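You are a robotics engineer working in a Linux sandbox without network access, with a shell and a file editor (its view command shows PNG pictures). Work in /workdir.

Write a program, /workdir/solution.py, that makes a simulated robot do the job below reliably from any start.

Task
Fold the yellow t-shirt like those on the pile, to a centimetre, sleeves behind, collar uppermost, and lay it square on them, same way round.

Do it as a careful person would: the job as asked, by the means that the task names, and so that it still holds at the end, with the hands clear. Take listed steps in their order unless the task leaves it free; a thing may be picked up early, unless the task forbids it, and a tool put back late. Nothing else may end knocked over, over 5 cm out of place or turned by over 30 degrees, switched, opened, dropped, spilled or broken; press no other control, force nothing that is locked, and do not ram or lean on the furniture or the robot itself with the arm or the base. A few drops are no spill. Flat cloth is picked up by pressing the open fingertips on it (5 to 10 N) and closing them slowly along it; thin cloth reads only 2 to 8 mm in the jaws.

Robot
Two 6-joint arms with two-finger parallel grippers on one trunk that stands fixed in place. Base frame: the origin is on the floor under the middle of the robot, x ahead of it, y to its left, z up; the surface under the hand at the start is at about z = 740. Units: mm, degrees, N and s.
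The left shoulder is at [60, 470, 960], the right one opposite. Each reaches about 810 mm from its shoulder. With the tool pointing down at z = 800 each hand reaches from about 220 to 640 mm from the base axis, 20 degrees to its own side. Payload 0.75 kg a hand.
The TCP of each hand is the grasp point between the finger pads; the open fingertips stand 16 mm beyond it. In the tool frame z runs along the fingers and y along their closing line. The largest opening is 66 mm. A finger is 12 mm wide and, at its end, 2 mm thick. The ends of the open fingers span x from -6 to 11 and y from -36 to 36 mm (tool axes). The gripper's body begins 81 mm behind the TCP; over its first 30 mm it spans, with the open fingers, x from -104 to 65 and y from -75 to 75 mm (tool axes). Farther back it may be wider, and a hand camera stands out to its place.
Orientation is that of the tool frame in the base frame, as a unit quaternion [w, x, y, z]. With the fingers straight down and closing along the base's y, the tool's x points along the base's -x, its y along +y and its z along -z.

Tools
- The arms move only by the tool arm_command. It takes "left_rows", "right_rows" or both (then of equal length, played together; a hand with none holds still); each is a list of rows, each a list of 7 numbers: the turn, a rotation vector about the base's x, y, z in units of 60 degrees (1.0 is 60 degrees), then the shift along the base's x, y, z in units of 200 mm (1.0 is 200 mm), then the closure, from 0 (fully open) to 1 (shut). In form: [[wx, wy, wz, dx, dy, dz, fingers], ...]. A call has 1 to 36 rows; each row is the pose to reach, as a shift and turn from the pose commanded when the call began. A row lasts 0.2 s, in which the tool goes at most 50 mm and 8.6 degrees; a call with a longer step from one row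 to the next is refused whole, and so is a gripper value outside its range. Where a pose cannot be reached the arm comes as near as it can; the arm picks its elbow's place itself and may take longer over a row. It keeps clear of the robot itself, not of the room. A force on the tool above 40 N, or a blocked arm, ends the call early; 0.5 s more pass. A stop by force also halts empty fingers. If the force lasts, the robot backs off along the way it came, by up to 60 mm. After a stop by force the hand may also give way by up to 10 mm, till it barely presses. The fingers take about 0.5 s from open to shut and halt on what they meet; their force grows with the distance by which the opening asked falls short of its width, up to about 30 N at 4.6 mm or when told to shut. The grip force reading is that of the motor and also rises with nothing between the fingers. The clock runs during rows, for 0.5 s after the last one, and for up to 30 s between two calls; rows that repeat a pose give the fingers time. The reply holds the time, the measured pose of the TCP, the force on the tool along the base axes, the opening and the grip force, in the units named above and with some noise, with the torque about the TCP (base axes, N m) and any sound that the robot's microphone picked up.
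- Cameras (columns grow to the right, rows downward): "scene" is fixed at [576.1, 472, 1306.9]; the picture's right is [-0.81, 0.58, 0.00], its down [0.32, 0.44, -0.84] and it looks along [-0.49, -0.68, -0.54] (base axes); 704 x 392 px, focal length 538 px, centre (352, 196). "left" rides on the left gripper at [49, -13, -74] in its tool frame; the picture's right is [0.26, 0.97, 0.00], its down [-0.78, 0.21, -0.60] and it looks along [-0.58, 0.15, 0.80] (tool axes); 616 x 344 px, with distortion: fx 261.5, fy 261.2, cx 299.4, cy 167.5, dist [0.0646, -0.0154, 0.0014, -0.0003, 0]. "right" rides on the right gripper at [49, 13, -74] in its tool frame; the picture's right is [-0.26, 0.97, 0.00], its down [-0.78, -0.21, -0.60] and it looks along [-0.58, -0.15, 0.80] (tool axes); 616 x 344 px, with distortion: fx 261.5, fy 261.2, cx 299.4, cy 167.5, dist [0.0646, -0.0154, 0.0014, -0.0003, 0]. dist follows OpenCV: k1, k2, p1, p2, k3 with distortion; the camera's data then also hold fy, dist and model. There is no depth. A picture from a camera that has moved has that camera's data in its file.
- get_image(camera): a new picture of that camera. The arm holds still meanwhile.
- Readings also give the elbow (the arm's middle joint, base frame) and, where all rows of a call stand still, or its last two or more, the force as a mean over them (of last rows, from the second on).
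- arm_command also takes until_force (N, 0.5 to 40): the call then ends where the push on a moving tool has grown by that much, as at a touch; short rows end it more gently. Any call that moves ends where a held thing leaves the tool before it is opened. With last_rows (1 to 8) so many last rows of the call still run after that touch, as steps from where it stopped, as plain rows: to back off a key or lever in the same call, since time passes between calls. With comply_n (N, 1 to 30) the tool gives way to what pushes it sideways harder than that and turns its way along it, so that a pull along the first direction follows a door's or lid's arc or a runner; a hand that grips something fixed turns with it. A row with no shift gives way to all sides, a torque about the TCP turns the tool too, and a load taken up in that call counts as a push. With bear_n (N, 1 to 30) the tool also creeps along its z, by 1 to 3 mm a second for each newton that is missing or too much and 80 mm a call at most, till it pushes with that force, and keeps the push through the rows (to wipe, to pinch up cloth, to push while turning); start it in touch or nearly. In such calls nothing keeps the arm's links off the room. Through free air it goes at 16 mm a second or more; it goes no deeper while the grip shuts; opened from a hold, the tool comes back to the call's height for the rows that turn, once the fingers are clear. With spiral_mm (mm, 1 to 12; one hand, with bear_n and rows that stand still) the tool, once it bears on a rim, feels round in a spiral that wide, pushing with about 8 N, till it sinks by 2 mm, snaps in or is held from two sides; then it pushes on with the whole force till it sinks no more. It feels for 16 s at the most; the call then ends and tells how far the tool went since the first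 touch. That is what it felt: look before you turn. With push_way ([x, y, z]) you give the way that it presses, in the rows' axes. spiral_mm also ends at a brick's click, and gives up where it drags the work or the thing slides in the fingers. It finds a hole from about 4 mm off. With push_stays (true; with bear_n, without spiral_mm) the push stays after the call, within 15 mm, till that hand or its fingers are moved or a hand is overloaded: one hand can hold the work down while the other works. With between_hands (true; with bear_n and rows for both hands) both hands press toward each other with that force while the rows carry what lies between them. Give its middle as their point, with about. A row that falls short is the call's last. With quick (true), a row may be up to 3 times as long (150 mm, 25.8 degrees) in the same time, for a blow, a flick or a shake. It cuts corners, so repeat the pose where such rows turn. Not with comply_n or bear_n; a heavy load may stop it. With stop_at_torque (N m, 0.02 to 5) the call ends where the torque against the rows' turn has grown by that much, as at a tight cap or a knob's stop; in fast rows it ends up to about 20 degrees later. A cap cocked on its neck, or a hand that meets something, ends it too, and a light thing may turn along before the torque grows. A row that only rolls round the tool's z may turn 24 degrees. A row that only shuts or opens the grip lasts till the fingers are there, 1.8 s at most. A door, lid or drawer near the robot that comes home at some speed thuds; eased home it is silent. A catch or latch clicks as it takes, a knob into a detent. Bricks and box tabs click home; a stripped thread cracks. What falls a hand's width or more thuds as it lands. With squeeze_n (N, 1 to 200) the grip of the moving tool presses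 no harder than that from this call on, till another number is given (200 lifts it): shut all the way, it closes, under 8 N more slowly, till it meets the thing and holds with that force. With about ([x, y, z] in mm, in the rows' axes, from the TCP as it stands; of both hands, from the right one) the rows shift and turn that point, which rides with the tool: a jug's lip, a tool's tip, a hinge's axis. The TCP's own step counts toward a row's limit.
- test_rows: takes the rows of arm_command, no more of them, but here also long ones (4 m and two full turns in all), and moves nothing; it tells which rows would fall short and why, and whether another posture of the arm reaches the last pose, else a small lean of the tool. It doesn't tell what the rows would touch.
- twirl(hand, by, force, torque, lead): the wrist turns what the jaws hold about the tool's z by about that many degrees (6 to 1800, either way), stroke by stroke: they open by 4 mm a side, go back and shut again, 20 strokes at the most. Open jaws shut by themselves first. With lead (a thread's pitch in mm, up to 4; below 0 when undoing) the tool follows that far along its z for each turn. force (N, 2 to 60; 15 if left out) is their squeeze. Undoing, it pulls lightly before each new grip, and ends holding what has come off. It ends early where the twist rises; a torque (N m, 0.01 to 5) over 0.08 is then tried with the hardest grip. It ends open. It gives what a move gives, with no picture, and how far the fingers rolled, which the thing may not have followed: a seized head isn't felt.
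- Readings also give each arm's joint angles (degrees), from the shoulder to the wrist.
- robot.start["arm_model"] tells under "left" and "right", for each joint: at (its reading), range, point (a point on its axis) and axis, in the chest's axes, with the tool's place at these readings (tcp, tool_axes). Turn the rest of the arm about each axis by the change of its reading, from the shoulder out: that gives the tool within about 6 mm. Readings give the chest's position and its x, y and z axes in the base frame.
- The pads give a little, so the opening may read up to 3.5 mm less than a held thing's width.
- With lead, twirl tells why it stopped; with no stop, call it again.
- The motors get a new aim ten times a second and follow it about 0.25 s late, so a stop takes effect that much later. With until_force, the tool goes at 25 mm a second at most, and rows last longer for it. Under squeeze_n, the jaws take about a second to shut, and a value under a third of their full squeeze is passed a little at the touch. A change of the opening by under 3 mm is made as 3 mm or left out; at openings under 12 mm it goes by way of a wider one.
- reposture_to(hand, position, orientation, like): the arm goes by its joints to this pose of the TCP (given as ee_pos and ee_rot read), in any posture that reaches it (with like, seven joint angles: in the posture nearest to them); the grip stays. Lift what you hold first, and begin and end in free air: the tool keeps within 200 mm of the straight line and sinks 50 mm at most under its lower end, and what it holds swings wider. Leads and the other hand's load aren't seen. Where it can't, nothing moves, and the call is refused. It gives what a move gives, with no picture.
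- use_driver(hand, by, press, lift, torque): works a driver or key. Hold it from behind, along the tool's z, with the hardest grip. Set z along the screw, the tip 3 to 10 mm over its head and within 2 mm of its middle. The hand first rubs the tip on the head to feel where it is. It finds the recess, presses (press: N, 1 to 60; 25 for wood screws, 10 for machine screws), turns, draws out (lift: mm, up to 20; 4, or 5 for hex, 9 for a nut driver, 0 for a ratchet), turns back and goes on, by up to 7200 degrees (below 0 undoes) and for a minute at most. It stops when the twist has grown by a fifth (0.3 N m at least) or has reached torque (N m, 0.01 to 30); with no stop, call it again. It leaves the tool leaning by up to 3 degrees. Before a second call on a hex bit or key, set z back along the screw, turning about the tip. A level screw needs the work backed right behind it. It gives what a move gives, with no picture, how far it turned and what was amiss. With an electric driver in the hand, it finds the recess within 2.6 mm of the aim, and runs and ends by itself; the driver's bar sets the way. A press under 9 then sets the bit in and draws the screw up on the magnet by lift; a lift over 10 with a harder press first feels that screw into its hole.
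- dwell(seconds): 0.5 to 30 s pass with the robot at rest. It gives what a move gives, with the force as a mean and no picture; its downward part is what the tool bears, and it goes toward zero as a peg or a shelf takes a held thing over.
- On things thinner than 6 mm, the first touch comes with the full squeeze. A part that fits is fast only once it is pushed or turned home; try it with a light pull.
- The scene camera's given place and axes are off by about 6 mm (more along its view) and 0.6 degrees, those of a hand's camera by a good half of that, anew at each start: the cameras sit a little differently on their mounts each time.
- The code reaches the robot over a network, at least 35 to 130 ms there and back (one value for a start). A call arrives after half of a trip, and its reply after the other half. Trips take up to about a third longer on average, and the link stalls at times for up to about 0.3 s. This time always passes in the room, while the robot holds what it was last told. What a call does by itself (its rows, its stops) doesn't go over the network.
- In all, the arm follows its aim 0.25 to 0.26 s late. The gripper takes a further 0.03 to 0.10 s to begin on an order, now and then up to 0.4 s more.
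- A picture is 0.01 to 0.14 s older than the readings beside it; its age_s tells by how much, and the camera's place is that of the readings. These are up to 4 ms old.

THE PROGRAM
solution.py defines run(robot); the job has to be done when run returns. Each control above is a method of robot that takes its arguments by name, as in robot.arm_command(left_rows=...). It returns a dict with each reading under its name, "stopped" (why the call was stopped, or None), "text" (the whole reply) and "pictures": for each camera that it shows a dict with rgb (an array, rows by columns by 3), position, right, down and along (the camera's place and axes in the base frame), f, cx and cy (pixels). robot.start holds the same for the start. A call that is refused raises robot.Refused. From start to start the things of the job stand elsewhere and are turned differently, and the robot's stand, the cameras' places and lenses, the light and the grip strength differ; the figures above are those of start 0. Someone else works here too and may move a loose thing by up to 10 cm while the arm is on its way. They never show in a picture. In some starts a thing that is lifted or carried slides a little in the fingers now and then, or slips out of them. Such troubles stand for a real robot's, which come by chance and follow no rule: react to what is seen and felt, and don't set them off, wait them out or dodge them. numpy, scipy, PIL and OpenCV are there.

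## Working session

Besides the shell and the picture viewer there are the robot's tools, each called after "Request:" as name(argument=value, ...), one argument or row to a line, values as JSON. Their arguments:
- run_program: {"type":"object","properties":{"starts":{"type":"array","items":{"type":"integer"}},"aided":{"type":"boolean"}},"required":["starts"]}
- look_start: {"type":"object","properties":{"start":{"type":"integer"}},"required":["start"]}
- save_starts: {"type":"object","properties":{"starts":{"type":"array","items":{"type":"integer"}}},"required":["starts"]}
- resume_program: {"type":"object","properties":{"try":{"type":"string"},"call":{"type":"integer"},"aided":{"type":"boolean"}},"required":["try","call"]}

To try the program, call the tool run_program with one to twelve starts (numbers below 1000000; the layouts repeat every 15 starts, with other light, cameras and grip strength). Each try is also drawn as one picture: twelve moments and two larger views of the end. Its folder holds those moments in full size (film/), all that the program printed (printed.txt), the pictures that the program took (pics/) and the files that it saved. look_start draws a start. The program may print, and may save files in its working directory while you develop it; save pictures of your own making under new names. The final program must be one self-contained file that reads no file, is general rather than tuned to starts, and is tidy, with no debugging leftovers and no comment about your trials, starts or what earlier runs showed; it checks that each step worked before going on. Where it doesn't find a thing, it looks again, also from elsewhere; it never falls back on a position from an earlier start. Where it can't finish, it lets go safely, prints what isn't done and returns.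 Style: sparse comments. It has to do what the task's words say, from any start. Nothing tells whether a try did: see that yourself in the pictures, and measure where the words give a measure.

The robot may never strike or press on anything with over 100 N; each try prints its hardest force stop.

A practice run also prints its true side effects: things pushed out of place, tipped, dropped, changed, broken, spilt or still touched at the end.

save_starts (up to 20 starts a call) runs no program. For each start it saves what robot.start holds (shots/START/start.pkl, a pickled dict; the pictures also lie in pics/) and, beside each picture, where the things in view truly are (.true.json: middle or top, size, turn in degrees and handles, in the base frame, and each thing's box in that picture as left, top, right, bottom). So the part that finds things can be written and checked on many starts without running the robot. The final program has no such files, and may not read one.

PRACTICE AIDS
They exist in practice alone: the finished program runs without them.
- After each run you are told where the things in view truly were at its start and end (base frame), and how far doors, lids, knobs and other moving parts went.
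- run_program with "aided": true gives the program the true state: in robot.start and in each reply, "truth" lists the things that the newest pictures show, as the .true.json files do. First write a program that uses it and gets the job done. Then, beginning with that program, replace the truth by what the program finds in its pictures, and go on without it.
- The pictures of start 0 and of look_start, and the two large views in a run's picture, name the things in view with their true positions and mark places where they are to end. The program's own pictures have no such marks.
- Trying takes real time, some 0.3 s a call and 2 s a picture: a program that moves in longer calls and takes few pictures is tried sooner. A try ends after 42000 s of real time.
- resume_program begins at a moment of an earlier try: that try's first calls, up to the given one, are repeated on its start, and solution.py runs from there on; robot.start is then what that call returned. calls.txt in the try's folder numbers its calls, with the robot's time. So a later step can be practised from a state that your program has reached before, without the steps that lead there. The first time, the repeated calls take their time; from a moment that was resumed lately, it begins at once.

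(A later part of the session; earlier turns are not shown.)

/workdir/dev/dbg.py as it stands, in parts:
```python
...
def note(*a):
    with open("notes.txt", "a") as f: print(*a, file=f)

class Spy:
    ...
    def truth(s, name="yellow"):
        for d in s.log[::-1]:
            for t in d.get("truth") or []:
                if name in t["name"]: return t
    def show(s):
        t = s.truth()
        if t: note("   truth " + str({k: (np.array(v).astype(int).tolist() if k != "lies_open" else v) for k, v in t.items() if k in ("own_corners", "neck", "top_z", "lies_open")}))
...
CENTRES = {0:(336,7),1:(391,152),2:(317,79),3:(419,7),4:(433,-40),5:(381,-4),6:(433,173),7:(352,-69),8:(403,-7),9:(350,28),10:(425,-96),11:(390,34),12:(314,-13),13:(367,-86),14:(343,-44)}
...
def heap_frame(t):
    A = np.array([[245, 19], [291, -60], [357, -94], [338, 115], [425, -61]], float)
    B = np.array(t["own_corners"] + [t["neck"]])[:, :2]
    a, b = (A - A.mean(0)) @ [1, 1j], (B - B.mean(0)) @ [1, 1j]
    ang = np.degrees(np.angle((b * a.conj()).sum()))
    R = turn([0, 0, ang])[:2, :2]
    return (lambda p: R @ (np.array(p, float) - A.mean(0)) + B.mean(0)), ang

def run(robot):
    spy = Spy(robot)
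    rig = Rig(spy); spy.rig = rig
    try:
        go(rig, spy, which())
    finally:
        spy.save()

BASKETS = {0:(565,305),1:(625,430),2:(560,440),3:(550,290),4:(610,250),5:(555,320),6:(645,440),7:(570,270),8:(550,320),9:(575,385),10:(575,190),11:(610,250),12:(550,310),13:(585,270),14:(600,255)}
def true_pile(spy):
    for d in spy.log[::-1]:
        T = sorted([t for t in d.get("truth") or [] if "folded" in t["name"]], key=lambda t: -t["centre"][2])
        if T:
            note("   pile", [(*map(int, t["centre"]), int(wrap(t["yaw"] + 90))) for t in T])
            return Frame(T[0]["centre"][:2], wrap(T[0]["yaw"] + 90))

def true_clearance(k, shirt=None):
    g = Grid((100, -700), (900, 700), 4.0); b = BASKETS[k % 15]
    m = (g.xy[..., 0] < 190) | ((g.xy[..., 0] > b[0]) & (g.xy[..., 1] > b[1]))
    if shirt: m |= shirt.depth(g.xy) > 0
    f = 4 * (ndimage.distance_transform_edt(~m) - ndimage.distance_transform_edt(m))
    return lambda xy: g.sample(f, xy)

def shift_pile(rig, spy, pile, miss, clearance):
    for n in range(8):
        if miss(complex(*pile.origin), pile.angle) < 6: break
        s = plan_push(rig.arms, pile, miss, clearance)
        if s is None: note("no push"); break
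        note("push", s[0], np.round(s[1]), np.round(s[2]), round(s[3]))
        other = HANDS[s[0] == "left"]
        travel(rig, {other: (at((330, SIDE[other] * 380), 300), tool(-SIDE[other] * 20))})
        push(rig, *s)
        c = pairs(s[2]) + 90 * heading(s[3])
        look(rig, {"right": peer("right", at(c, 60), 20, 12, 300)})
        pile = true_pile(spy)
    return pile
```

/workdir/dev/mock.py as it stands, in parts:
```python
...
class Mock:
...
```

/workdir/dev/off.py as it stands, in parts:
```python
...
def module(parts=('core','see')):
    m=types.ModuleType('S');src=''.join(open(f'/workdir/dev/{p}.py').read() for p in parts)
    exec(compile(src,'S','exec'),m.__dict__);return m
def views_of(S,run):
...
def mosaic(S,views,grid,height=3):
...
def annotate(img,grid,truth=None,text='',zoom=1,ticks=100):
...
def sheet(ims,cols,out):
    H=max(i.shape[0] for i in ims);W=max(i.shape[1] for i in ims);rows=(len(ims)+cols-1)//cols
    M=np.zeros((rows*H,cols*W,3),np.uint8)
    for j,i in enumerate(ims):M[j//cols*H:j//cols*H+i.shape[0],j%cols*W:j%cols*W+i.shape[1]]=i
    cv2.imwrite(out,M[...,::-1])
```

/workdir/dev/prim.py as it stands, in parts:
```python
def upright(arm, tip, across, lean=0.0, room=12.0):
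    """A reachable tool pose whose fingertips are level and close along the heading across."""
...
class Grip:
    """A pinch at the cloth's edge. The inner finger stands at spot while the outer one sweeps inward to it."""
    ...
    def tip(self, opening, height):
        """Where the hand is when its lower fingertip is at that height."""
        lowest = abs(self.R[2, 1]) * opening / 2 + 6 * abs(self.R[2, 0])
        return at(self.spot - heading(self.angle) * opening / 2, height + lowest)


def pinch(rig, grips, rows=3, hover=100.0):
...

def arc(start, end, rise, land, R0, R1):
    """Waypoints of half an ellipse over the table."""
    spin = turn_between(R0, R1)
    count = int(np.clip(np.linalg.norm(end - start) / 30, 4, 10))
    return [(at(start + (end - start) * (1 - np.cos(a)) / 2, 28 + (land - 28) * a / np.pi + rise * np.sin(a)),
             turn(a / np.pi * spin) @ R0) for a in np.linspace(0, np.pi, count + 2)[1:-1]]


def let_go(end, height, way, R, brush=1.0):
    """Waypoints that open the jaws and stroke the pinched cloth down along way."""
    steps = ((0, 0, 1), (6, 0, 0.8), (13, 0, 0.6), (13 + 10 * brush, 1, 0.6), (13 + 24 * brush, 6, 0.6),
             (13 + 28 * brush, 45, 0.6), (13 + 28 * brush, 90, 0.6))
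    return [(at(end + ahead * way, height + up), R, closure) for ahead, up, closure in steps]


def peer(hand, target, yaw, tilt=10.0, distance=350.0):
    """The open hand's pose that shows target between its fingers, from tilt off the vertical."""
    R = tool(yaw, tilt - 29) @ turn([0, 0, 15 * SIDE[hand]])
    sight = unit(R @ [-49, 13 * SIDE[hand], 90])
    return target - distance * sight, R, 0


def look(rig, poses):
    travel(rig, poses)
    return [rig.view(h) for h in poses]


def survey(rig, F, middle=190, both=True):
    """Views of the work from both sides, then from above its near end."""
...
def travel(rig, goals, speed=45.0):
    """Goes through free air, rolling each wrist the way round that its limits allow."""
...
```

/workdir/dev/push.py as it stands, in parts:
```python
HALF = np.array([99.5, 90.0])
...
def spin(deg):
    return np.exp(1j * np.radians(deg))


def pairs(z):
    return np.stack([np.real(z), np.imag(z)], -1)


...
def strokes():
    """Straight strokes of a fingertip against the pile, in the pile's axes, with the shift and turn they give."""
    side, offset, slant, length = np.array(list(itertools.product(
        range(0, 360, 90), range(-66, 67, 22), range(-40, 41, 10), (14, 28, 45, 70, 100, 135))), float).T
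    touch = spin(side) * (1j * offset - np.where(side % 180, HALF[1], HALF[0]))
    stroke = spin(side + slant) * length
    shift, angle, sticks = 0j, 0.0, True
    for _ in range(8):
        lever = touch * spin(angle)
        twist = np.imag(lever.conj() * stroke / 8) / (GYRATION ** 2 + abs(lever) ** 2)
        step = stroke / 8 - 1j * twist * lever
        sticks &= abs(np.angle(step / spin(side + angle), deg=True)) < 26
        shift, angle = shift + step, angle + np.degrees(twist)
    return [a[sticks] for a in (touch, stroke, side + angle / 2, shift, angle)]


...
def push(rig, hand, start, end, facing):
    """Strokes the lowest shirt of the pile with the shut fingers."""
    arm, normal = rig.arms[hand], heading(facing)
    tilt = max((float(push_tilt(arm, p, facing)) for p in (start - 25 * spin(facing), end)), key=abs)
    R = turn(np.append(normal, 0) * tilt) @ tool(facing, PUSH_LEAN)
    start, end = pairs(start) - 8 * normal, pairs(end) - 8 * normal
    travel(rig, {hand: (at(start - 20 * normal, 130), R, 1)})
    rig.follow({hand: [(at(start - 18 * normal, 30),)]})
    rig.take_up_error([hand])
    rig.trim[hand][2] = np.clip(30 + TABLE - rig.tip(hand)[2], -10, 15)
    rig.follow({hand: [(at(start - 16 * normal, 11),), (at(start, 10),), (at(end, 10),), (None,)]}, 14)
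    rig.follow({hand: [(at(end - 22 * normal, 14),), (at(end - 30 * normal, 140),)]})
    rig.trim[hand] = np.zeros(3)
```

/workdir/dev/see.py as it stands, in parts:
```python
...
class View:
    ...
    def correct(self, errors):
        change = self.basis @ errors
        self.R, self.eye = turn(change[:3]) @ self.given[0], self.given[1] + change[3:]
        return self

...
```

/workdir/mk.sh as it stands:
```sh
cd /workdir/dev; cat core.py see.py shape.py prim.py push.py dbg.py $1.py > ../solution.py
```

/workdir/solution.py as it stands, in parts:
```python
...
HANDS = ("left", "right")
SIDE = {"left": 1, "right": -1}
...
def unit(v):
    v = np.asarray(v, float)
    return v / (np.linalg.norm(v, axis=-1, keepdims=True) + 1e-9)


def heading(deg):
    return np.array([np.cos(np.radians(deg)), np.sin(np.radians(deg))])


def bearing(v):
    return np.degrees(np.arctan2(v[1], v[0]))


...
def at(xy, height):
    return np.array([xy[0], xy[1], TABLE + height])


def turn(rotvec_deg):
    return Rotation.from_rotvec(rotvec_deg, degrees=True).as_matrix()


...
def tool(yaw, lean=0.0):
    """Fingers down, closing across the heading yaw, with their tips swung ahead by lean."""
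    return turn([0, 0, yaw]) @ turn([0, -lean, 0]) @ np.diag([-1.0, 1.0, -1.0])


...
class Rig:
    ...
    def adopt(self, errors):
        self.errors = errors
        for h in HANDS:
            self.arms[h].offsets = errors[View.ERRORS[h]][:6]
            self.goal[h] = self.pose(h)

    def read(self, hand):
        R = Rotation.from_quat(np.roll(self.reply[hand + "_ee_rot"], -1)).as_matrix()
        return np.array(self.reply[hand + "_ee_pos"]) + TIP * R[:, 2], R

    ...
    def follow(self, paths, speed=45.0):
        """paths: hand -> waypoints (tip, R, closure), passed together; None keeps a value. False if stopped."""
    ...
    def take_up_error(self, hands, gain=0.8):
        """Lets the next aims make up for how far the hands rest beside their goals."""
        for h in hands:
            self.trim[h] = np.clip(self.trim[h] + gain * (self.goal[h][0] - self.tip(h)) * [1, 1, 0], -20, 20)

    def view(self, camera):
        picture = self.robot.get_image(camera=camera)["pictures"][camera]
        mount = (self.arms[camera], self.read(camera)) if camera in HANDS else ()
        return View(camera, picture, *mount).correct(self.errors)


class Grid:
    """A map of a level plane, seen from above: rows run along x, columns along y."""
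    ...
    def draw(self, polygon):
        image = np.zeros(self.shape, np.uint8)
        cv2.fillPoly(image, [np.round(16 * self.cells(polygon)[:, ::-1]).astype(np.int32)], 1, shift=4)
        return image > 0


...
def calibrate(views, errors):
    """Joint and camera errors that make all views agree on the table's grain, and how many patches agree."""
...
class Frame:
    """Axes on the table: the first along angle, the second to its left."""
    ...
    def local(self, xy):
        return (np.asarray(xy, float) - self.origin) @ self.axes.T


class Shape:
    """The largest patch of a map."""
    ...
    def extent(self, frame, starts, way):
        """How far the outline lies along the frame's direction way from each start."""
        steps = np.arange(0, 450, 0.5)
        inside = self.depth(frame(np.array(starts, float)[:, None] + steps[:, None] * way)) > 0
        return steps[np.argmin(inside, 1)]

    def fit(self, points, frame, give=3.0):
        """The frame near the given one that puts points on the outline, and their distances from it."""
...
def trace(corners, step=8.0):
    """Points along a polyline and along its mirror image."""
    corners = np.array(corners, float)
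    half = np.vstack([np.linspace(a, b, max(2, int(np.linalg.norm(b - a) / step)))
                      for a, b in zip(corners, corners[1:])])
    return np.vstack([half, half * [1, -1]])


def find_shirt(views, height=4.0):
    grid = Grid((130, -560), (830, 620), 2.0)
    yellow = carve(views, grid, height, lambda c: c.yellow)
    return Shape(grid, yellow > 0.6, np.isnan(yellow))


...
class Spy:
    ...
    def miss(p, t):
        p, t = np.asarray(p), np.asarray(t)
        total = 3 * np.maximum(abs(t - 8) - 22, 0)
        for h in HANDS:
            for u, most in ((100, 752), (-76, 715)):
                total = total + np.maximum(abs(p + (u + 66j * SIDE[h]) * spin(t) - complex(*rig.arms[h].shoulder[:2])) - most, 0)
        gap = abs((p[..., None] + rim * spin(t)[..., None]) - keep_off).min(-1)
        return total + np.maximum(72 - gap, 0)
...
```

View /workdir/tmp/a.png

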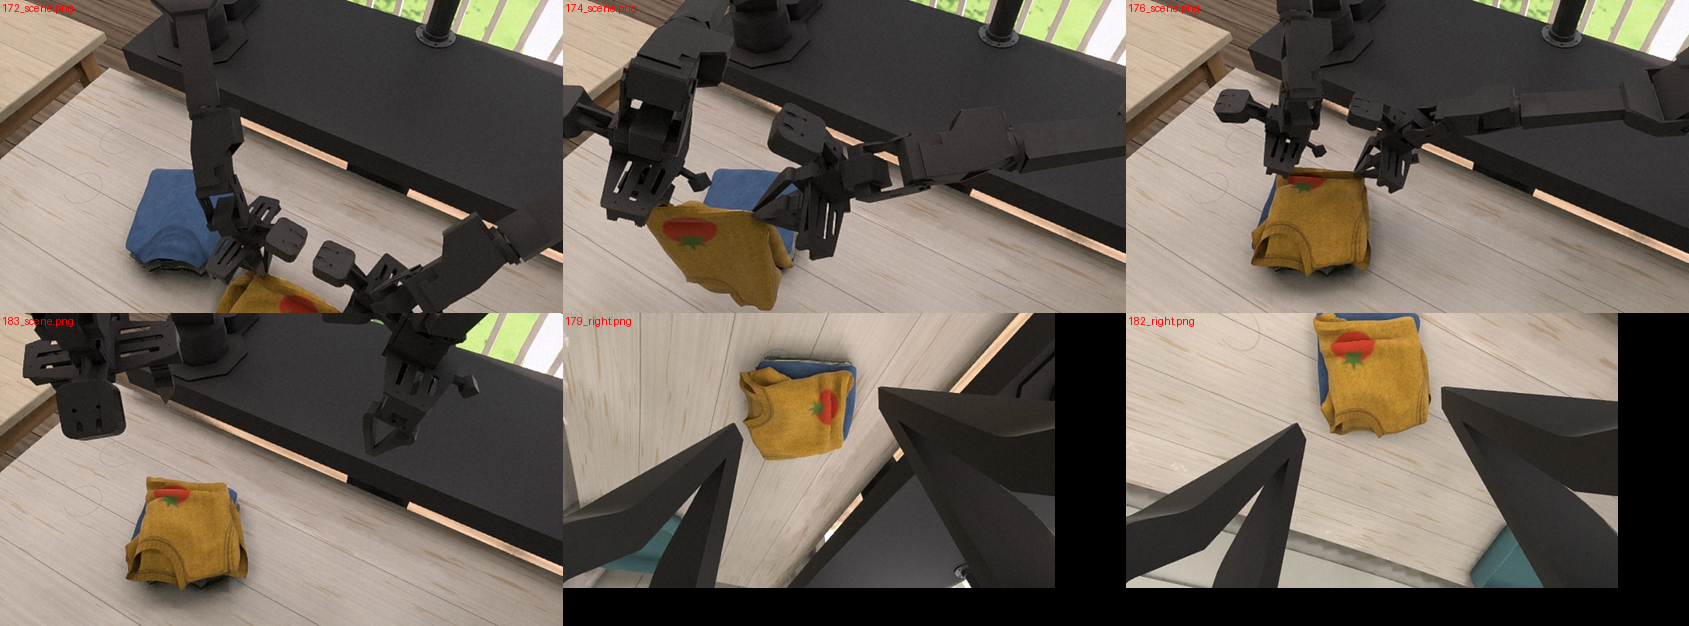

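```bash
cd /workdir; python3 - <<'E'
s=open('dev/push.py').read()
s=s.replace("(14, 28, 45, 70, 100, 135)","(20, 32, 48, 70, 95, 125)")
s=s.replace("start, end = pairs(start) - 8 * normal, pairs(end) - 8 * normal","start, end = pairs(start), pairs(end) + 2 * normal")
s=s.replace("(at(start - 20 * normal, 130), R, 1)","(at(start - 26 * normal, 130), R, 1)").replace("(at(start - 18 * normal, 30),)","(at(start - 24 * normal, 30),)").replace("(at(start - 16 * normal, 11),), (at(start, 10),), (at(end, 10),)","(at(start - 22 * normal, 13),), (at(start - 4 * normal, 13),), (at(end, 13),)")
s=s.replace("(None,)]}, 14)\n    rig.follow({hand: [(at(end - 22 * normal, 14),), (at(end - 30 * normal, 140),)]})","(None,)]}, 16)\n    rig.follow({hand: [(at(end - 24 * normal, 16),), (at(end - 32 * normal, 140),)]})")
open('dev/push.py','w').write(s)
s=open('dev/dbg.py').read()
s=s.replace("    for n in range(8):\n        if miss(complex(*pile.origin), pile.angle) < 6","    for n in range(6):\n        if miss(complex(*pile.origin), pile.angle) < 8")
s=s.replace("        travel(rig, {other: (at((330, SIDE[other] * 380), 300), tool(-SIDE[other] * 20))})","        if SIDE[other] * rig.tip(other)[1] < 300: travel(rig, {other: (at((330, SIDE[other] * 380), 300), tool(-SIDE[other] * 20))})")
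s=s.replace("(g.xy[..., 0] < 190)","(g.xy[..., 0] < 176)")
open('dev/dbg.py','w').write(s)
E
cat > dev/e9.py <<'E'

FLAT = np.vstack([trace([(12, 0), (10, 25), (0, 47), (40, 115)]), trace([(190, 143), (370, 144)]), trace([(384, 120), (384, 0)])])

def start_up(rig, spy, heap, pile):
    views = look(rig, {"left": (at((270, 330), 340), tool(0, -20), 0), "right": (at((280, -330), 340), tool(0, -20), 0)}) + [rig.view("scene")]
    views += look(rig, {"left": (at((480, 330), 280), tool(-100, -15), 0), "right": peer("right", at(pile, 60), 90, 25, 300)})
    views += look(rig, {"left": peer("left", at(heap, 20), -10, 5, 250), "right": peer("right", at(pile, 60), 0, 0, 260)})
    views += look(rig, {"left": peer("left", at(heap, 20), -90, 35, 280), "right": peer("right", at(heap, 20), 90, 35, 280)})
    errors, n = calibrate(views, rig.errors); note("cal", n)
    rig.adopt(errors)
    return views

def settle(rig, paths):
    rig.take_up_error(paths)
    done = rig.follow(paths)
    for h in paths: rig.trim[h] = np.zeros(3)
    return done

def fold_side(rig, F, shirt, own, V, land):
    s = SIDE[own]; cross = HANDS[own == "left"]
    rim = F.local(shirt.rim) * [1, s]
    corner = rim[np.argmax(rim @ heading(120))]
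    w = min(corner[1] - 22, V["wmax"]); u = corner[0] + 25 - shirt.extent(F, [(corner[0] + 25, s * w)], [-1, 0])[0] + 22
    e = shirt.extent(F, [(355, 0)], [0, s])[0]; l = 200 + shirt.extent(F, [(200, s * (e - 25))], [1, 0])[0]
    spots = {cross: (u, w, 32), own: (l - V["hem_in"], e - 19, 90)}
    note("side", own, corner, spots)
    grips, arcs, lays = {}, {}, {}
    for h, (u, w, d) in spots.items():
        g = grips[h] = Grip(rig.arms[h], F((u, s * w)), F.angle - s * d, 38)
        w1 = 2 * 90 - w + (V["slack"] if h == own else 6); end = F((u, s * w1)); way = F.angle - s * (180 - d)
        spun = turn([0, 0, -s * (180 - 2 * d)]) @ g.R
        R = upright(g.arm, at(end, 20), way) if h == own else tool(bearing(spun[:, 1]) - 90, 10)
        z = 14 if h == own else land
        arcs[h] = arc(g.spot, end, max(V["rise"] * (w - w1) / 2 - 20, 8), z + 4, g.R, R, 7)
        lays[h] = let_go(end, z, heading(way), R, V["brush"])
    if not pinch(rig, grips, 3, 120): return False
    rig.follow(arcs, 35)
    rig.view("scene")
    return settle(rig, lays)

def fold_one(rig, F, spots, land):
    grips = {h: Grip(rig.arms[h], F((u, SIDE[h] * w)), F.angle - SIDE[h] * (90 + a), 38) for h, (u, w, a, u1, w1) in spots.items()}
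    if not pinch(rig, grips, 3, 120): return False
    for i, (h, (u, w, a, u1, w1)) in enumerate(spots.items()):
        s = SIDE[h]; end = F((u1, s * w1)); g = grips[h]
        R = upright(g.arm, at(end, 20), F.angle - s * (90 - a))
        rig.follow({h: arc(g.spot, end, max(0.38 * (w - w1) - 20, 8), land + 4 * i + 4, g.R, R)}, 35)
        settle(rig, {h: let_go(end, land + 4 * i, -s * F.axes[1], R, 0.6) + [(at(end + s * 150 * F.axes[1], 200),)]})

def widths(shirt, F):
    W = [shirt.extent(F, [(u, 0) for u in (45, 100, 160, 220, 290, 360)], [0, s]) for s in (1, -1)]
    note("widths", *W); return np.array(W)

def fold_half(rig, F, shirt, V):
    grips, ends, R1 = {}, {}, {}
    for h in HANDS:
        s = SIDE[h]; w = shirt.extent(F, [(50, 0)], [0, s])[0]
        c = np.array([44, s * (w - 19)])
        grips[h] = Grip(rig.arms[h], F(c), F.angle - s * V["hd"], 46, 10, 3)
        ends[h] = F((412 - c[0], c[1]))
        R1[h] = upright(rig.arms[h], at(ends[h], 25), F.angle + s * 45)
    if not pinch(rig, grips, 3, 120): return
    rig.follow({h: arc(g.spot, ends[h], V["hrise"], 32, g.R, R1[h]) for h, g in grips.items()}, 35)
    settle(rig, {h: let_go(ends[h], 20, heading(F.angle + SIDE[h] * 45), R1[h], 0.2) for h in HANDS})

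def packet_frame(shirt, F):
    G = Frame(shirt.middle, F.angle)
    near = shirt.extent(G, [(0, w) for w in (-55, 0, 55)], [-1, 0]); far = shirt.extent(G, [(0, w) for w in (-45, 0, 45)], [1, 0])
    sides = [shirt.extent(G, [(u, 0) for u in (-70, 0, 50)], [0, s]) for s in (1, -1)]
    note("packet", G.origin.round(), near, far, *sides)
    return G, near, sides

def transfer(rig, F, shirt, pile, V):
    G, near, sides = packet_frame(shirt, F)
    mid = (sides[0] - sides[1]).mean() / 2; w = V["w"]
    grips = {h: Grip(rig.arms[h], G((V["deep"] - shirt.extent(G, [(0, mid + SIDE[h] * w)], [-1, 0])[0], mid + SIDE[h] * w)), G.angle, V["deep"] + 18, 22, 3) for h in HANDS}
    if not pinch(rig, grips, 3, 130): return
    e = V["deep"] - HALF[0]
    R1 = {h: tool(pile.angle - SIDE[h] * 90, 22) for h in HANDS}
    P = lambda h, u, z: at(pile((u, SIDE[h] * w)), z)
    rig.follow({h: [(at(g.spot, 60),), (at(g.spot - 10 * G.axes[0], V["high"]),), (P(h, 75, V["high"]), R1[h]), (P(h, e + 45, 108),), (P(h, e + 6, 61 + 24),)] for h, g in grips.items()}, 28)
    rig.view("scene")
    settle(rig, {h: let_go(pile((e, SIDE[h] * w)), 61 + 16, -pile.axes[0], R1[h], V["tbrush"]) for h in HANDS})

def go(rig, spy, k):
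    base = dict(away=1, two=1, wmax=190, hem_in=18, slack=4, rise=0.75, brush=0.5, hd=45, hrise=100, w=66, deep=24, high=125, tbrush=0.2)
    V = dict(base, **{30: {}, 33: dict(slack=-6, hrise=70, high=105), 34: dict(away=0, slack=0, deep=18), 35: dict(two=0, hd=30), 37: dict(rise=0.95, brush=1, w=74),
                      38: dict(away=0, two=0, hrise=70), 39: dict(hem_in=40, slack=0, tbrush=0.8), 40: dict(wmax=160, slack=-6, hrise=130), 41: dict(away=0, rise=0.55, slack=-6, w=74),
                      43: dict(two=0, slack=-6, deep=18), 44: dict(brush=0, hd=60), 31: dict(slack=0, deep=30)}[k])
    note({a: b for a, b in V.items() if base[a] != b}); lay = k % 15
    t = spy.truth(); ref = pickle.load(open("/workdir/tmp/piles.pkl", "rb"))[lay]
    home = pile = Frame(ref[:2], ref[2])
    views = start_up(rig, spy, np.array(t["centre"][:2]), pile.origin)
    shirt = find_shirt(views[-4:], 10)
    yw = min(0, BASKETS[lay][1] - 215)
    top = lambda p, t: np.imag(p) + 90 * abs(np.cos(np.radians(t))) + 100 * abs(np.sin(np.radians(t)))
    aside = lambda p, t: np.maximum(top(p, t) + 232 - yw, 0) + 0.4 * np.maximum(np.real(p) - max(home.origin[0], 440) - 15, 0)
    pile = shift_pile(rig, spy, pile, aside, true_clearance(k, shirt))
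    yc = max(yw, top(complex(*pile.origin), pile.angle) + 232)
    Hf, ang = heap_frame(spy.truth())
    grips = {"left": Grip(rig.arms["left"], Hf((316, 97)), ang + 20, 40, 10), "right": Grip(rig.arms["right"], Hf((372, -84)), ang, 62, 12)}
    for g in grips.values(): g.tip = (lambda g: lambda o, z: at(g.spot, z + 1))(g)
    pinch(rig, grips, 4, 140)
    m = (grips["left"].spot + grips["right"].spot) / 2
    Q = {"left": tool(-90, 25), "right": tool(90, 25)}
    x1 = min(580, BASKETS[lay][0] - 45) if yc + 260 > BASKETS[lay][1] else 580
    xs = (300, x1 - 320, x1 - 295, x1 - 55, x1) if V["away"] else (520, 610, 580, 350, 295)
    ok = rig.follow({h: [(at(m + [0, SIDE[h] * 120], 150), Q[h]), (at((xs[0], yc + SIDE[h] * 175), 330),), (at((xs[1], yc + SIDE[h] * 188), 315),), (None,), (at((xs[2], yc + SIDE[h] * 188), 268),),
                         (at((xs[3], yc + SIDE[h] * 190), 60),), (at((xs[4], yc + SIDE[h] * 190), 20),), (None, None, 0.6), (at((xs[4], yc + SIDE[h] * 205), 24), None, 0.4), (at((xs[4], yc + SIDE[h] * 215), 110),)] for h in HANDS})
    shirt = find_shirt(survey(rig, Frame((200, yc), 0), 230)); spy.show()
    if not ok: print("S1 lost"); return
    pile = shift_pile(rig, spy, pile, aside, true_clearance(k, shirt))
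    # S2
    a = 180 if V["away"] else 0
    E = Frame(shirt.middle, a)
    hem = shirt.extent(E, [(0, w) for w in (-110, -55, 0, 55, 110)], [1, 0])
    E, gaps = shirt.fit(np.vstack([trace([(-130, 144), (-15, 144)]), trace([(0, 130), (0, 0)])]), Frame(E((np.median(hem), 0)), a))
    note("flopped", E.origin, E.angle, np.abs(gaps).mean())
    if np.abs(gaps).mean() > 8: print("not open"); return
    grips = {}
    for h in HANDS:
        s = SIDE[h] * (-1 if V["away"] else 1); c = np.array([-50, s * 94.]); d = unit([1, s])
        c = c + d * (shirt.extent(E, [c], d)[0] - 24)
        grips[h] = Grip(rig.arms[h], E(c), E.angle + 180 + s * 45, 40, 10 * V["away"])
    pinch(rig, grips, 3, 140)
    w = np.linalg.norm(grips["left"].spot - grips["right"].spot) / 2 - 2
    W = Frame((242, yw), 0); m = (grips["left"].spot + grips["right"].spot) / 2
    Q = {h: tool(-SIDE[h] * 70, 10) for h in HANDS}
    ends = {h: W((368, SIDE[h] * w)) for h in HANDS}
    Rr = {h: upright(rig.arms[h], at(ends[h], 10), W.angle + SIDE[h] * 45) for h in HANDS}
    ok = rig.follow({h: [(at(m + [60 if V["away"] else -80, SIDE[h] * w], 220), Q[h]), (at(W((90, SIDE[h] * w)), 425),), (at(W((-12, SIDE[h] * w)), 425),), (None,), (None,), (at(W((-5, SIDE[h] * w)), 375),),
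                         (at(W((305, SIDE[h] * w)), 60), Rr[h]), (at(ends[h], 16),)] for h in HANDS}, 42)
    if not ok:
        rig.follow({h: [(None, None, 0.4)] for h in HANDS}); survey(rig, W); print("S2 lost"); return
    rig.follow({h: let_go(ends[h], 14, heading(W.angle + SIDE[h] * 45), Rr[h], 0.2) for h in HANDS})
    shirt = find_shirt(survey(rig, W)); spy.show()
    F, gaps = shirt.fit(FLAT, W); note("flat", F.origin, F.angle, np.abs(gaps).mean())
    if np.abs(gaps).mean() > 8: print("not flat"); return
    if V["two"]:
        for i, h in enumerate(HANDS):
            fold_side(rig, F, shirt, h, V, 16 + 6 * i)
            shirt = find_shirt(survey(rig, F), 6); spy.show(); W2 = widths(shirt, F)
    else:
        spots = {}
        for h in HANDS:
            e = shirt.extent(F, [(u, 0) for u in np.arange(90, 146, 5.)], [0, SIDE[h]])
            spots[h] = (118, e[6] - 22, 20, 118, 208 - e[6]) if e.max() > 203 else (115, e[5] - 22, 0, 115, 208 - e[5])
        fold_one(rig, F, spots, 18)
        shirt = find_shirt(survey(rig, F), 6); spy.show(); W2 = widths(shirt, F)
        spots = {}
        for i, h in enumerate(HANDS):
            e = shirt.extent(F, [(335, 0)], [0, SIDE[h]])[0]; l = 200 + shirt.extent(F, [(200, SIDE[h] * 75)], [1, 0])[0]
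            if e > 108: spots[h] = (l - 35, e - 19, 0, l - 28, 55 + V["slack"])
        if spots: fold_one(rig, F, spots, 14)
        shirt = find_shirt(survey(rig, F), 6); spy.show(); W2 = widths(shirt, F)
    if W2.max() > 125: print("no strip"); return
    fold_half(rig, F, shirt, V)
    shirt = find_shirt(survey(rig, F, 300, False), 14); spy.show()
    G, near, sides = packet_frame(shirt, F)
    right = complex(*G((-near[0], -66))); centre = complex(*G.origin)
    def load(p, t):
        gap = np.real((right - p) / spin(t)) - HALF[0]; off = np.imag((centre - p) / spin(t))
        return 2 * np.maximum(62 - gap, 0) + np.maximum(gap - 100, 0) + np.maximum(abs(off - 25) - 25, 0) + 3 * np.maximum(abs(t - 26) - 10, 0)
    pile = shift_pile(rig, spy, pile, load, true_clearance(k, shirt))
    note("TRANSFER", load(complex(*pile.origin), pile.angle))
    transfer(rig, F, shirt, pile, V)
    look(rig, {"right": peer("right", at(pile.origin, 70), pile.angle + 90, 25, 330), "left": peer("left", at(pile.origin, 70), pile.angle - 90, 35, 330)})
    rig.view("scene"); spy.show(); pile = true_pile(spy)
    back = lambda p, t: np.maximum(np.hypot(abs(p - complex(*home.origin)), 1.5 * (t - home.angle)) - 14, 0)
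    pile = shift_pile(rig, spy, pile, back, true_clearance(k))
    spy.show()
E
python3 - <<'E'
s=open('/workdir/dev/prim.py').read()
s=s.replace("def arc(start, end, rise, land, R0, R1):","def arc(start, end, rise, land, R0, R1, count=8):").replace("    count = int(np.clip(np.linalg.norm(end - start) / 30, 4, 10))\n","")
open('/workdir/dev/prim.py','w').write(s)
E
cat > tmp/dry.py <<'E'
import sys,os,pickle,numpy as np;sys.path[:0]=['/workdir','/workdir/dev']
P=pickle.load(open('/workdir/tmp/piles.pkl','rb'))
import solution as S
from mock import Mock
os.chdir('/workdir/tmp')
S.calibrate=lambda v,e:(e,0)
def mk(half,F):
    g=S.Grid((130,-560),(830,620),2.0);half=np.array(half,float);m=g.draw(F(np.vstack([half,half[::-1]*[1,-1]])));return S.Shape(g,m,np.zeros_like(m))
push0=S.push
for k in map(int,sys.argv[1:]):
    print('==',k)
    S.which=lambda:k;lay=k%15;W=S.Frame((242,min(0,S.BASKETS[lay][1]-215)),0)
    flat=[(12,0),(0,47),(40,115),(95,222),(165,187),(162,144),(385,144),(385,0)];strip=[(12,0),(0,47),(25,90),(385,90),(385,0)]
    heap=mk([(-100,0),(-80,70),(0,110),(80,70),(100,0)],S.Frame(S.CENTRES[lay],0))
    flop=[(0,0),(0,210),(30,220),(70,144),(255,144),(255,0)]
    seq=[heap,mk(flop,S.Frame((295,0),0) if k in(34,38,41) else S.Frame((560,0),180)),mk(flat,W),mk(flat,W),mk(strip,W),mk([(213,0),(213,90),(387,90),(412,47),(400,0)],W)]
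    it=iter(seq);S.find_shirt=lambda *a:next(it)
    st={'p':S.Frame(P[lay][:2],P[lay][2])}
    def push(rig,h,a,b,f):
        push0(rig,h,a,b,f);p=complex(*st['p'].origin);t=st['p'].angle;r=(a-p)/S.spin(t)
        for _ in range(20):
            l=r*S.spin(t);w=(b-a)/20;tw=(l.conjugate()*w).imag/(80**2+abs(l)**2);p+=w-1j*tw*l;t+=np.degrees(tw)
        st['p']=S.Frame((p.real,p.imag),t);print(' %s(%d,%d,%d)'%(h[0],p.real,p.imag,t),end='')
    S.push=push;S.true_pile=lambda spy:st['p']
    tr0=getattr(S,'tr0',S.transfer);S.tr0=tr0;S.transfer=lambda *a:(print(' T',end=''),tr0(*a))
    m=Mock(lay,S);S.run(m);print(P[lay],m.st['t'])
E
sh mk.sh e9; python3 tmp/dry.py 30 31 33 34 35 37 38 39 40 41 43 44 2>&1 | awk '/ROOM/{n++; if(n%4!=1)next} {print}' | cut -c1-250 | head -90
```

```text
== 30
   ROOM right 2 [320. 189. 754.] -12
 r(346,-283,12) r(345,-205,33) r(334,-188,33) T r(350,-247,20) r(343,-363,3)real time 3
(333, -369, -3) 190.60000000000008
== 31
 r(559,-251,19) r(550,-345,15)   ROOM right 2 [320. 189. 756.] -2
   ROOM left 3 [ 320. -188.  751.] -10
 r(478,-254,32) r(405,-203,44) r(386,-196,45) r(326,-166,36) T r(379,-242,4) r(413,-154,0) r(534,-157,10)real time 4
(544, -160, 12) 243.4000000000002
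== 33
   ROOM left 2 [ 320. -189.  756.] -2
 r(409,-277,21) r(376,-244,23) r(320,-167,26) T r(345,-255,15) r(407,-362,8) r(423,-311,-7)real time 3
(420, -316, -16) 219.9000000000001
== 34
   ROOM right 3 [320. 188. 751.] -11
   ROOM left 2 [ 333. -180.  745.] -15
 r(345,-303,21) r(331,-180,28) T r(366,-294,13) r(366,-418,8)real time 3
(380, -417, 6) 182.10000000000008
== 35
 r(330,-349,13) r(326,-304,19) r(315,-181,26) T r(318,-275,22) r(326,-322,20)real time 2
(326, -330, 13) 200.5000000000001
== 37
   ROOM left 3 [ 320. -188.  751.] -10
 r(435,-276,33)real time 3
(444, -279, 27) 205.9000000000001
== 38
 r(417,-324,-1) r(383,-227,24) r(335,-181,33) T r(390,-249,18)   ROOM right 0 [ 274. -309.  781.] -5
 r(411,-230,12) r(439,-230,-1)real time 3
(436, -234, -9) 208.00000000000014
== 39
   ROOM left 2 [ 320. -189.  756.] -2
 r(325,-239,15) r(321,-180,30) T l(337,-203,15) r(332,-167,-6)real time 3
(341, -170, -16) 220.70000000000007
== 40
 r(471,-316,25) r(418,-271,28) r(342,-214,33) T r(384,-264,22) r(459,-362,15) r(498,-368,5)real time 3
(504, -377, 2) 201.5000000000001
== 41
   ROOM right 3 [320. 188. 751.] -11
   ROOM left 2 [ 333. -180.  745.] -15
 r(384,-304,33) r(316,-199,33) T r(354,-274,15) r(427,-363,32) r(480,-285,35)real time 3
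(472, -287, 31) 206.80000000000015
== 43
 r(428,-359,-24) r(425,-273,7) r(386,-216,31) r(329,-177,34) T r(360,-223,18) r(404,-326,-3) r(453,-325,-22)real time 3
(457, -324, -31) 225.90000000000015
== 44
   ROOM left 2 [ 320. -189.  756.] -2
 r(336,-321,10) r(326,-209,31) r(315,-193,31) T r(329,-315,25) r(362,-417,0)real time 3
(353, -411, 0) 192.2000000000001
```

```bash
cd /workdir; sed -i 's/wmax=190/wmax=180/; s/W = Frame((242, yw), 0)/W = Frame((238, yw), 0)/' dev/e9.py; sh mk.sh e9; python3 -c "import solution"
```

```text
(no output)
```

Request:
run_program(
  starts=[30,31,33,34,35,37,38,39,40,41,43,44],
  aided=true,
)

```text
start 30: the program ran to its end; ended at 264 s after 133 calls; force stops 0; side effects: none; picture: runs/015_start30/film.png
truly, at the start (base frame, mm): small yellow t-shirt middle [336.0, 7.0, 763.0], its own corners (two of the hem, then the upper outer ends) [[245.0, 19.0, 742.0], [291.0, -60.0, 755.0], [357.0, -94.0, 751.0], [338.0, 115.0, 741.0]], the middle of its top edge [425.0, -61.0, 754.0], 24% lying open; folded small t-shirt middle [333.0, -369.0, 791.0], turned -93.0 degrees; folded small t-shirt middle [335.0, -364.0, 770.0], turned -92.0 degrees; folded small t-shirt middle [328.0, -370.0, 750.0], turned -94.0 degrees
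truly, at the end (base frame, mm): small yellow t-shirt middle [360.0, -386.0, 812.0], its own corners (two of the hem, then the upper outer ends) [[422.0, -308.0, 806.0], [452.0, -447.0, 799.0], [341.0, -369.0, 806.0], [420.0, -363.0, 806.0]], the middle of its top edge [466.0, -422.0, 808.0], 32% lying open; folded small t-shirt middle [342.0, -377.0, 791.0], turned -85.0 degrees; folded small t-shirt middle [362.0, -369.0, 770.0], turned -82.0 degrees; folded small t-shirt middle [359.0, -368.0, 750.0], turned -84.0 degrees
real time 2587

start 31: the program ran to its end; ended at 384 s after 189 calls; force stops 3, the hardest at 51 N; side effects: none; picture: runs/015_start31/film.png
truly, at the start (base frame, mm): small yellow t-shirt middle [391.0, 152.0, 763.0], its own corners (two of the hem, then the upper outer ends) [[305.0, 124.0, 742.0], [381.0, 72.0, 755.0], [456.0, 70.0, 751.0], [347.0, 249.0, 741.0]], the middle of its top edge [501.0, 129.0, 754.0], 24% lying open; folded small t-shirt middle [544.0, -160.0, 791.0], turned -78.0 degrees; folded small t-shirt middle [544.0, -152.0, 770.0], turned -77.0 degrees; folded small t-shirt middle [540.0, -159.0, 750.0], turned -80.0 degrees
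truly, at the end (base frame, mm): small yellow t-shirt middle [574.0, -102.0, 779.0], its own corners (two of the hem, then the upper outer ends) [[466.0, 43.0, 743.0], [542.0, 55.0, 756.0], [651.0, -105.0, 744.0], [597.0, -187.0, 808.0]], the middle of its top edge [577.0, -258.0, 785.0], 46% lying open; folded small t-shirt middle [544.0, -158.0, 791.0], turned -69.0 degrees; folded small t-shirt middle [539.0, -153.0, 770.0], turned -84.0 degrees; folded small t-shirt middle [525.0, -154.0, 750.0], turned -88.0 degrees
  [47] STOPPED stopped in row 4 (right hand): the force on the tool passed its limit at 51 N (the readings are from after the
  [160] STOPPED stopped in row 9 (right hand): the force on the tool passed its limit at 40 N (the readings are from after the
  [161] STOPPED stopped in row 3 (right hand): the force on the tool passed its limit at 40 N (the readings are from after the
real time 3341

start 33: the program ran to its end; ended at 302 s after 155 calls; force stops 0; side effects: none; picture: runs/015_start33/film.png
truly, at the start (base frame, mm): small yellow t-shirt middle [419.0, 7.0, 763.0], its own corners (two of the hem, then the upper outer ends) [[330.0, 26.0, 742.0], [369.0, -56.0, 755.0], [433.0, -96.0, 751.0], [430.0, 114.0, 741.0]], the middle of its top edge [503.0, -68.0, 754.0], 24% lying open; folded small t-shirt middle [420.0, -316.0, 791.0], turned -106.0 degrees; folded small t-shirt middle [420.0, -312.0, 770.0], turned -105.0 degrees; folded small t-shirt middle [412.0, -316.0, 750.0], turned -107.0 degrees
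truly, at the end (base frame, mm): small yellow t-shirt middle [462.0, -185.0, 770.0], its own corners (two of the hem, then the upper outer ends) [[345.0, -160.0, 744.0], [391.0, -104.0, 753.0], [518.0, -199.0, 749.0], [434.0, -192.0, 754.0]], the middle of its top edge [504.0, -128.0, 764.0], 24% lying open; folded small t-shirt middle [424.0, -314.0, 791.0], turned -106.0 degrees; folded small t-shirt middle [436.0, -320.0, 770.0], turned -103.0 degrees; folded small t-shirt middle [432.0, -318.0, 750.0], turned -102.0 degrees
real time 3308

start 34: the program ran to its end; ended at 326 s after 165 calls; force stops 0; side effects: tee pile was pushed out of place; picture: runs/015_start34/film.png
truly, at the start (base frame, mm): small yellow t-shirt middle [433.0, -40.0, 763.0], its own corners (two of the hem, then the upper outer ends) [[350.0, -76.0, 742.0], [430.0, -120.0, 755.0], [505.0, -115.0, 751.0], [379.0, 53.0, 741.0]], the middle of its top edge [545.0, -51.0, 754.0], 24% lying open; folded small t-shirt middle [380.0, -417.0, 791.0], turned -84.0 degrees; folded small t-shirt middle [381.0, -408.0, 770.0], turned -83.0 degrees; folded small t-shirt middle [376.0, -415.0, 750.0], turned -86.0 degrees
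truly, at the end (base frame, mm): small yellow t-shirt middle [378.0, -287.0, 755.0], its own corners (two of the hem, then the upper outer ends) [[325.0, -217.0, 749.0], [431.0, -209.0, 750.0], [453.0, -282.0, 749.0], [333.0, -323.0, 751.0]], the middle of its top edge [353.0, -192.0, 746.0], 27% lying open; folded small t-shirt middle [351.0, -465.0, 791.0], turned -89.0 degrees; folded small t-shirt middle [353.0, -465.0, 770.0], turned -91.0 degrees; folded small t-shirt middle [349.0, -462.0, 750.0], turned -93.0 degrees
real time 3535

start 35: the program ran to its end; ended at 228 s after 115 calls; force stops 0; side effects: none; picture: runs/015_start35/film.png
truly, at the start (base frame, mm): small yellow t-shirt middle [381.0, -4.0, 763.0], its own corners (two of the hem, then the upper outer ends) [[290.0, -11.0, 742.0], [351.0, -79.0, 755.0], [423.0, -99.0, 751.0], [361.0, 101.0, 741.0]], the middle of its top edge [482.0, -53.0, 754.0], 24% lying open; folded small t-shirt middle [326.0, -330.0, 791.0], turned -77.0 degrees; folded small t-shirt middle [325.0, -321.0, 770.0], turned -76.0 degrees; folded small t-shirt middle [321.0, -329.0, 750.0], turned -79.0 degrees
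truly, at the end (base frame, mm): small yellow t-shirt middle [369.0, -288.0, 788.0], its own corners (two of the hem, then the upper outer ends) [[291.0, -156.0, 752.0], [507.0, -197.0, 751.0], [483.0, -221.0, 754.0], [337.0, -366.0, 812.0]], the middle of its top edge [390.0, -411.0, 794.0], 50% lying open; folded small t-shirt middle [327.0, -332.0, 791.0], turned -70.0 degrees; folded small t-shirt middle [330.0, -328.0, 770.0], turned -70.0 degrees; folded small t-shirt middle [326.0, -329.0, 750.0], turned -73.0 degrees
real time 2581

start 37: the program ran to its end; ended at 292 s after 146 calls; force stops 0; side effects: none; picture: runs/015_start37/film.png
truly, at the start (base frame, mm): small yellow t-shirt middle [352.0, -69.0, 763.0], its own corners (two of the hem, then the upper outer ends) [[262.0, -82.0, 742.0], [328.0, -146.0, 755.0], [401.0, -161.0, 751.0], [324.0, 35.0, 741.0]], the middle of its top edge [457.0, -110.0, 754.0], 24% lying open; folded small t-shirt middle [444.0, -279.0, 791.0], turned -63.0 degrees; folded small t-shirt middle [441.0, -275.0, 770.0], turned -62.0 degrees; folded small t-shirt middle [439.0, -281.0, 750.0], turned -64.0 degrees
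truly, at the end (base frame, mm): small yellow t-shirt middle [485.0, -243.0, 811.0], its own corners (two of the hem, then the upper outer ends) [[527.0, -199.0, 803.0], [561.0, -317.0, 803.0], [493.0, -278.0, 806.0], [549.0, -210.0, 789.0]], the middle of its top edge [584.0, -231.0, 774.0], 28% lying open; folded small t-shirt middle [448.0, -267.0, 791.0], turned -71.0 degrees; folded small t-shirt middle [449.0, -258.0, 770.0], turned -87.0 degrees; folded small t-shirt middle [445.0, -260.0, 750.0], turned -88.0 degrees
real time 3001

start 38: the program ran to its end; ended at 278 s after 140 calls; force stops 0; side effects: none; picture: runs/015_start38/film.png
truly, at the start (base frame, mm): small yellow t-shirt middle [403.0, -7.0, 763.0], its own corners (two of the hem, then the upper outer ends) [[312.0, -12.0, 742.0], [371.0, -82.0, 755.0], [443.0, -103.0, 751.0], [384.0, 99.0, 741.0]], the middle of its top edge [503.0, -58.0, 754.0], 24% lying open; folded small t-shirt middle [436.0, -234.0, 791.0], turned -99.0 degrees; folded small t-shirt middle [437.0, -229.0, 770.0], turned -97.0 degrees; folded small t-shirt middle [430.0, -234.0, 750.0], turned -100.0 degrees
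truly, at the end (base frame, mm): small yellow t-shirt middle [450.0, -257.0, 810.0], its own corners (two of the hem, then the upper outer ends) [[541.0, -151.0, 766.0], [511.0, -343.0, 798.0], [450.0, -303.0, 813.0], [433.0, -203.0, 806.0]], the middle of its top edge [540.0, -281.0, 788.0], 32% lying open; folded small t-shirt middle [427.0, -248.0, 791.0], turned -97.0 degrees; folded small t-shirt middle [435.0, -256.0, 770.0], turned -91.0 degrees; folded small t-shirt middle [428.0, -259.0, 750.0], turned -93.0 degrees
real time 3023

start 39: the program ran to its end; ended at 313 s after 162 calls; force stops 0; side effects: none; picture: runs/015_start39/film.png
truly, at the start (base frame, mm): small yellow t-shirt middle [350.0, 28.0, 763.0], its own corners (two of the hem, then the upper outer ends) [[259.0, 19.0, 742.0], [322.0, -48.0, 755.0], [395.0, -65.0, 751.0], [327.0, 133.0, 741.0]], the middle of its top edge [453.0, -17.0, 754.0], 24% lying open; folded small t-shirt middle [341.0, -170.0, 791.0], turned -106.0 degrees; folded small t-shirt middle [341.0, -166.0, 770.0], turned -105.0 degrees; folded small t-shirt middle [334.0, -170.0, 750.0], turned -107.0 degrees
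truly, at the end (base frame, mm): small yellow t-shirt middle [354.0, -174.0, 813.0], its own corners (two of the hem, then the upper outer ends) [[454.0, -143.0, 800.0], [415.0, -270.0, 803.0], [335.0, -226.0, 809.0], [375.0, -180.0, 811.0]], the middle of its top edge [448.0, -185.0, 801.0], 30% lying open; folded small t-shirt middle [331.0, -167.0, 791.0], turned -102.0 degrees; folded small t-shirt middle [349.0, -169.0, 770.0], turned -99.0 degrees; folded small t-shirt middle [346.0, -169.0, 750.0], turned -99.0 degrees
  [138] STOPPED stopped in row 4 (left hand): the arm was blocked (arm near the robot's body); the commanded pose is now the m
real time 3072

start 40: the program ran to its end; ended at 75 s after 36 calls; force stops 0; side effects: none; picture: runs/015_start40/film.png
truly, at the start (base frame, mm): small yellow t-shirt middle [425.0, -96.0, 763.0], its own corners (two of the hem, then the upper outer ends) [[334.0, -102.0, 742.0], [394.0, -171.0, 755.0], [466.0, -192.0, 751.0], [406.0, 9.0, 741.0]], the middle of its top edge [525.0, -146.0, 754.0], 24% lying open; folded small t-shirt middle [504.0, -377.0, 791.0], turned -88.0 degrees; folded small t-shirt middle [505.0, -371.0, 770.0], turned -87.0 degrees; folded small t-shirt middle [500.0, -379.0, 750.0], turned -90.0 degrees
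truly, at the end (base frame, mm): small yellow t-shirt middle [419.0, -42.0, 748.0], its own corners (two of the hem, then the upper outer ends) [[605.0, 87.0, 752.0], [612.0, -158.0, 751.0], [302.0, -180.0, 767.0], [334.0, 149.0, 749.0]], the middle of its top edge [265.0, -62.0, 742.0], 81% lying open
not flat
real time 716

start 41: the program ran to its end; ended at 146 s after 72 calls; force stops 0; side effects: tee pile was pushed out of place; picture: runs/015_start41/film.png
truly, at the start (base frame, mm): small yellow t-shirt middle [390.0, 34.0, 763.0], its own corners (two of the hem, then the upper outer ends) [[299.0, 42.0, 742.0], [348.0, -35.0, 755.0], [416.0, -67.0, 751.0], [387.0, 141.0, 741.0]], the middle of its top edge [482.0, -31.0, 754.0], 24% lying open; folded small t-shirt middle [472.0, -287.0, 791.0], turned -59.0 degrees; folded small t-shirt middle [468.0, -286.0, 770.0], turned -58.0 degrees; folded small t-shirt middle [467.0, -293.0, 750.0], turned -61.0 degrees
truly, at the end (base frame, mm): small yellow t-shirt middle [420.0, -27.0, 747.0], its own corners (two of the hem, then the upper outer ends) [[597.0, 107.0, 747.0], [621.0, -69.0, 765.0], [385.0, -180.0, 741.0], [324.0, 75.0, 760.0]], the middle of its top edge [242.0, -50.0, 742.0], 72% lying open; folded small t-shirt middle [490.0, -371.0, 791.0], turned -74.0 degrees; folded small t-shirt middle [489.0, -364.0, 770.0], turned -73.0 degrees; folded small t-shirt middle [487.0, -363.0, 750.0], turned -75.0 degrees
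no strip
real time 1427

start 43: the program ran to its end; ended at 161 s after 87 calls; force stops 1, the hardest at 55 N; side effects: none; picture: runs/015_start43/film.png
truly, at the start (base frame, mm): small yellow t-shirt middle [367.0, -86.0, 763.0], its own corners (two of the hem, then the upper outer ends) [[276.0, -89.0, 742.0], [334.0, -160.0, 755.0], [406.0, -183.0, 751.0], [352.0, 20.0, 741.0]], the middle of its top edge [467.0, -139.0, 754.0], 24% lying open; folded small t-shirt middle [457.0, -324.0, 791.0], turned -121.0 degrees; folded small t-shirt middle [455.0, -320.0, 770.0], turned -120.0 degrees; folded small t-shirt middle [446.0, -320.0, 750.0], turned -123.0 degrees
truly, at the end (base frame, mm): small yellow t-shirt middle [428.0, -12.0, 749.0], its own corners (two of the hem, then the upper outer ends) [[584.0, 6.0, 746.0], [611.0, -108.0, 756.0], [338.0, -125.0, 757.0], [324.0, 4.0, 755.0]], the middle of its top edge [263.0, -17.0, 747.0], 67% lying open; folded small t-shirt middle [435.0, -362.0, 791.0], turned -115.0 degrees; folded small t-shirt middle [434.0, -359.0, 770.0], turned -114.0 degrees; folded small t-shirt middle [427.0, -359.0, 750.0], turned -117.0 degrees
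  [49] STOPPED stopped in row 9 (left hand): the force on the tool passed its limit at 55 N (the readings are from after the 
no strip
real time 1748

start 44: the program ran to its end; ended at 304 s after 159 calls; force stops 0; side effects: none; picture: runs/015_start44/film.png
truly, at the start (base frame, mm): small yellow t-shirt middle [343.0, -44.0, 763.0], its own corners (two of the hem, then the upper outer ends) [[254.0, -27.0, 742.0], [295.0, -109.0, 755.0], [359.0, -147.0, 751.0], [352.0, 63.0, 741.0]], the middle of its top edge [428.0, -118.0, 754.0], 24% lying open; folded small t-shirt middle [353.0, -411.0, 791.0], turned -90.0 degrees; folded small t-shirt middle [354.0, -406.0, 770.0], turned -89.0 degrees; folded small t-shirt middle [349.0, -412.0, 750.0], turned -92.0 degrees
truly, at the end (base frame, mm): small yellow t-shirt middle [379.0, -410.0, 814.0], its own corners (two of the hem, then the upper outer ends) [[462.0, -344.0, 802.0], [476.0, -476.0, 807.0], [367.0, -429.0, 814.0], [345.0, -384.0, 813.0]], the middle of its top edge [482.0, -408.0, 794.0], 30% lying open; folded small t-shirt middle [368.0, -417.0, 791.0], turned -85.0 degrees; folded small t-shirt middle [391.0, -411.0, 770.0], turned -82.0 degrees; folded small t-shirt middle [389.0, -411.0, 750.0], turned -83.0 degrees
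  [117] STOPPED stopped in row 4 (left hand): the arm was blocked (arm near the robot's body); the commanded pose is now the m
real time 3002
```

```bash
cd /workdir; cat > tmp/show.py <<'E'
import sys;sys.path.insert(0,'/workdir/dev')
from off import *
S=module(('core','see','shape'))
def groups(V):
    G=[];prev=None
    for v in V:
        if v.camera=='scene' or v.eye[2]<1040 or v.n<14:continue
        if prev is None or v.n-prev>2:G.append([])
        G[-1].append(v);prev=v.n
    return [W for W in G if len(W)>1]
def load(run):
    L,V,arms=views_of(S,run);e=pickle.load(open(f'/workdir/runs/{run}/cal.pkl','rb'))
    for v in V:v.correct(e)
    return L,V
if __name__=='__main__':
    ims=[];cols=int(sys.argv[1]);res=float(sys.argv[2]);g=S.Grid((190,-250),(680,250),res)
    for spec in sys.argv[3:]:
        run,*sel=spec.split(':');L,V=load(run);G=groups(V)
        for i in (map(int,sel[0].split(',')) if sel else range(len(G))):
            if i>=len(G):ims.append(np.zeros((9,9,3),np.uint8));continue
            W=G[i];ims.append(annotate(mosaic(S,W,g,8),g,W[-1].truth,f'{run[9:]} n={W[0].n}')[0])
    sheet(ims,cols,'/workdir/tmp/a.png')
E
python3 tmp/show.py 5 1.6 015_start{30,31,33,34,35,37}:0,1,2,3,4; cp tmp/a.png tmp/b.png;  python3 tmp/show.py 5 1.6 015_start{38,39,40,41,43,44}:0,1,2,3,4
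```

```text
(no output)
```

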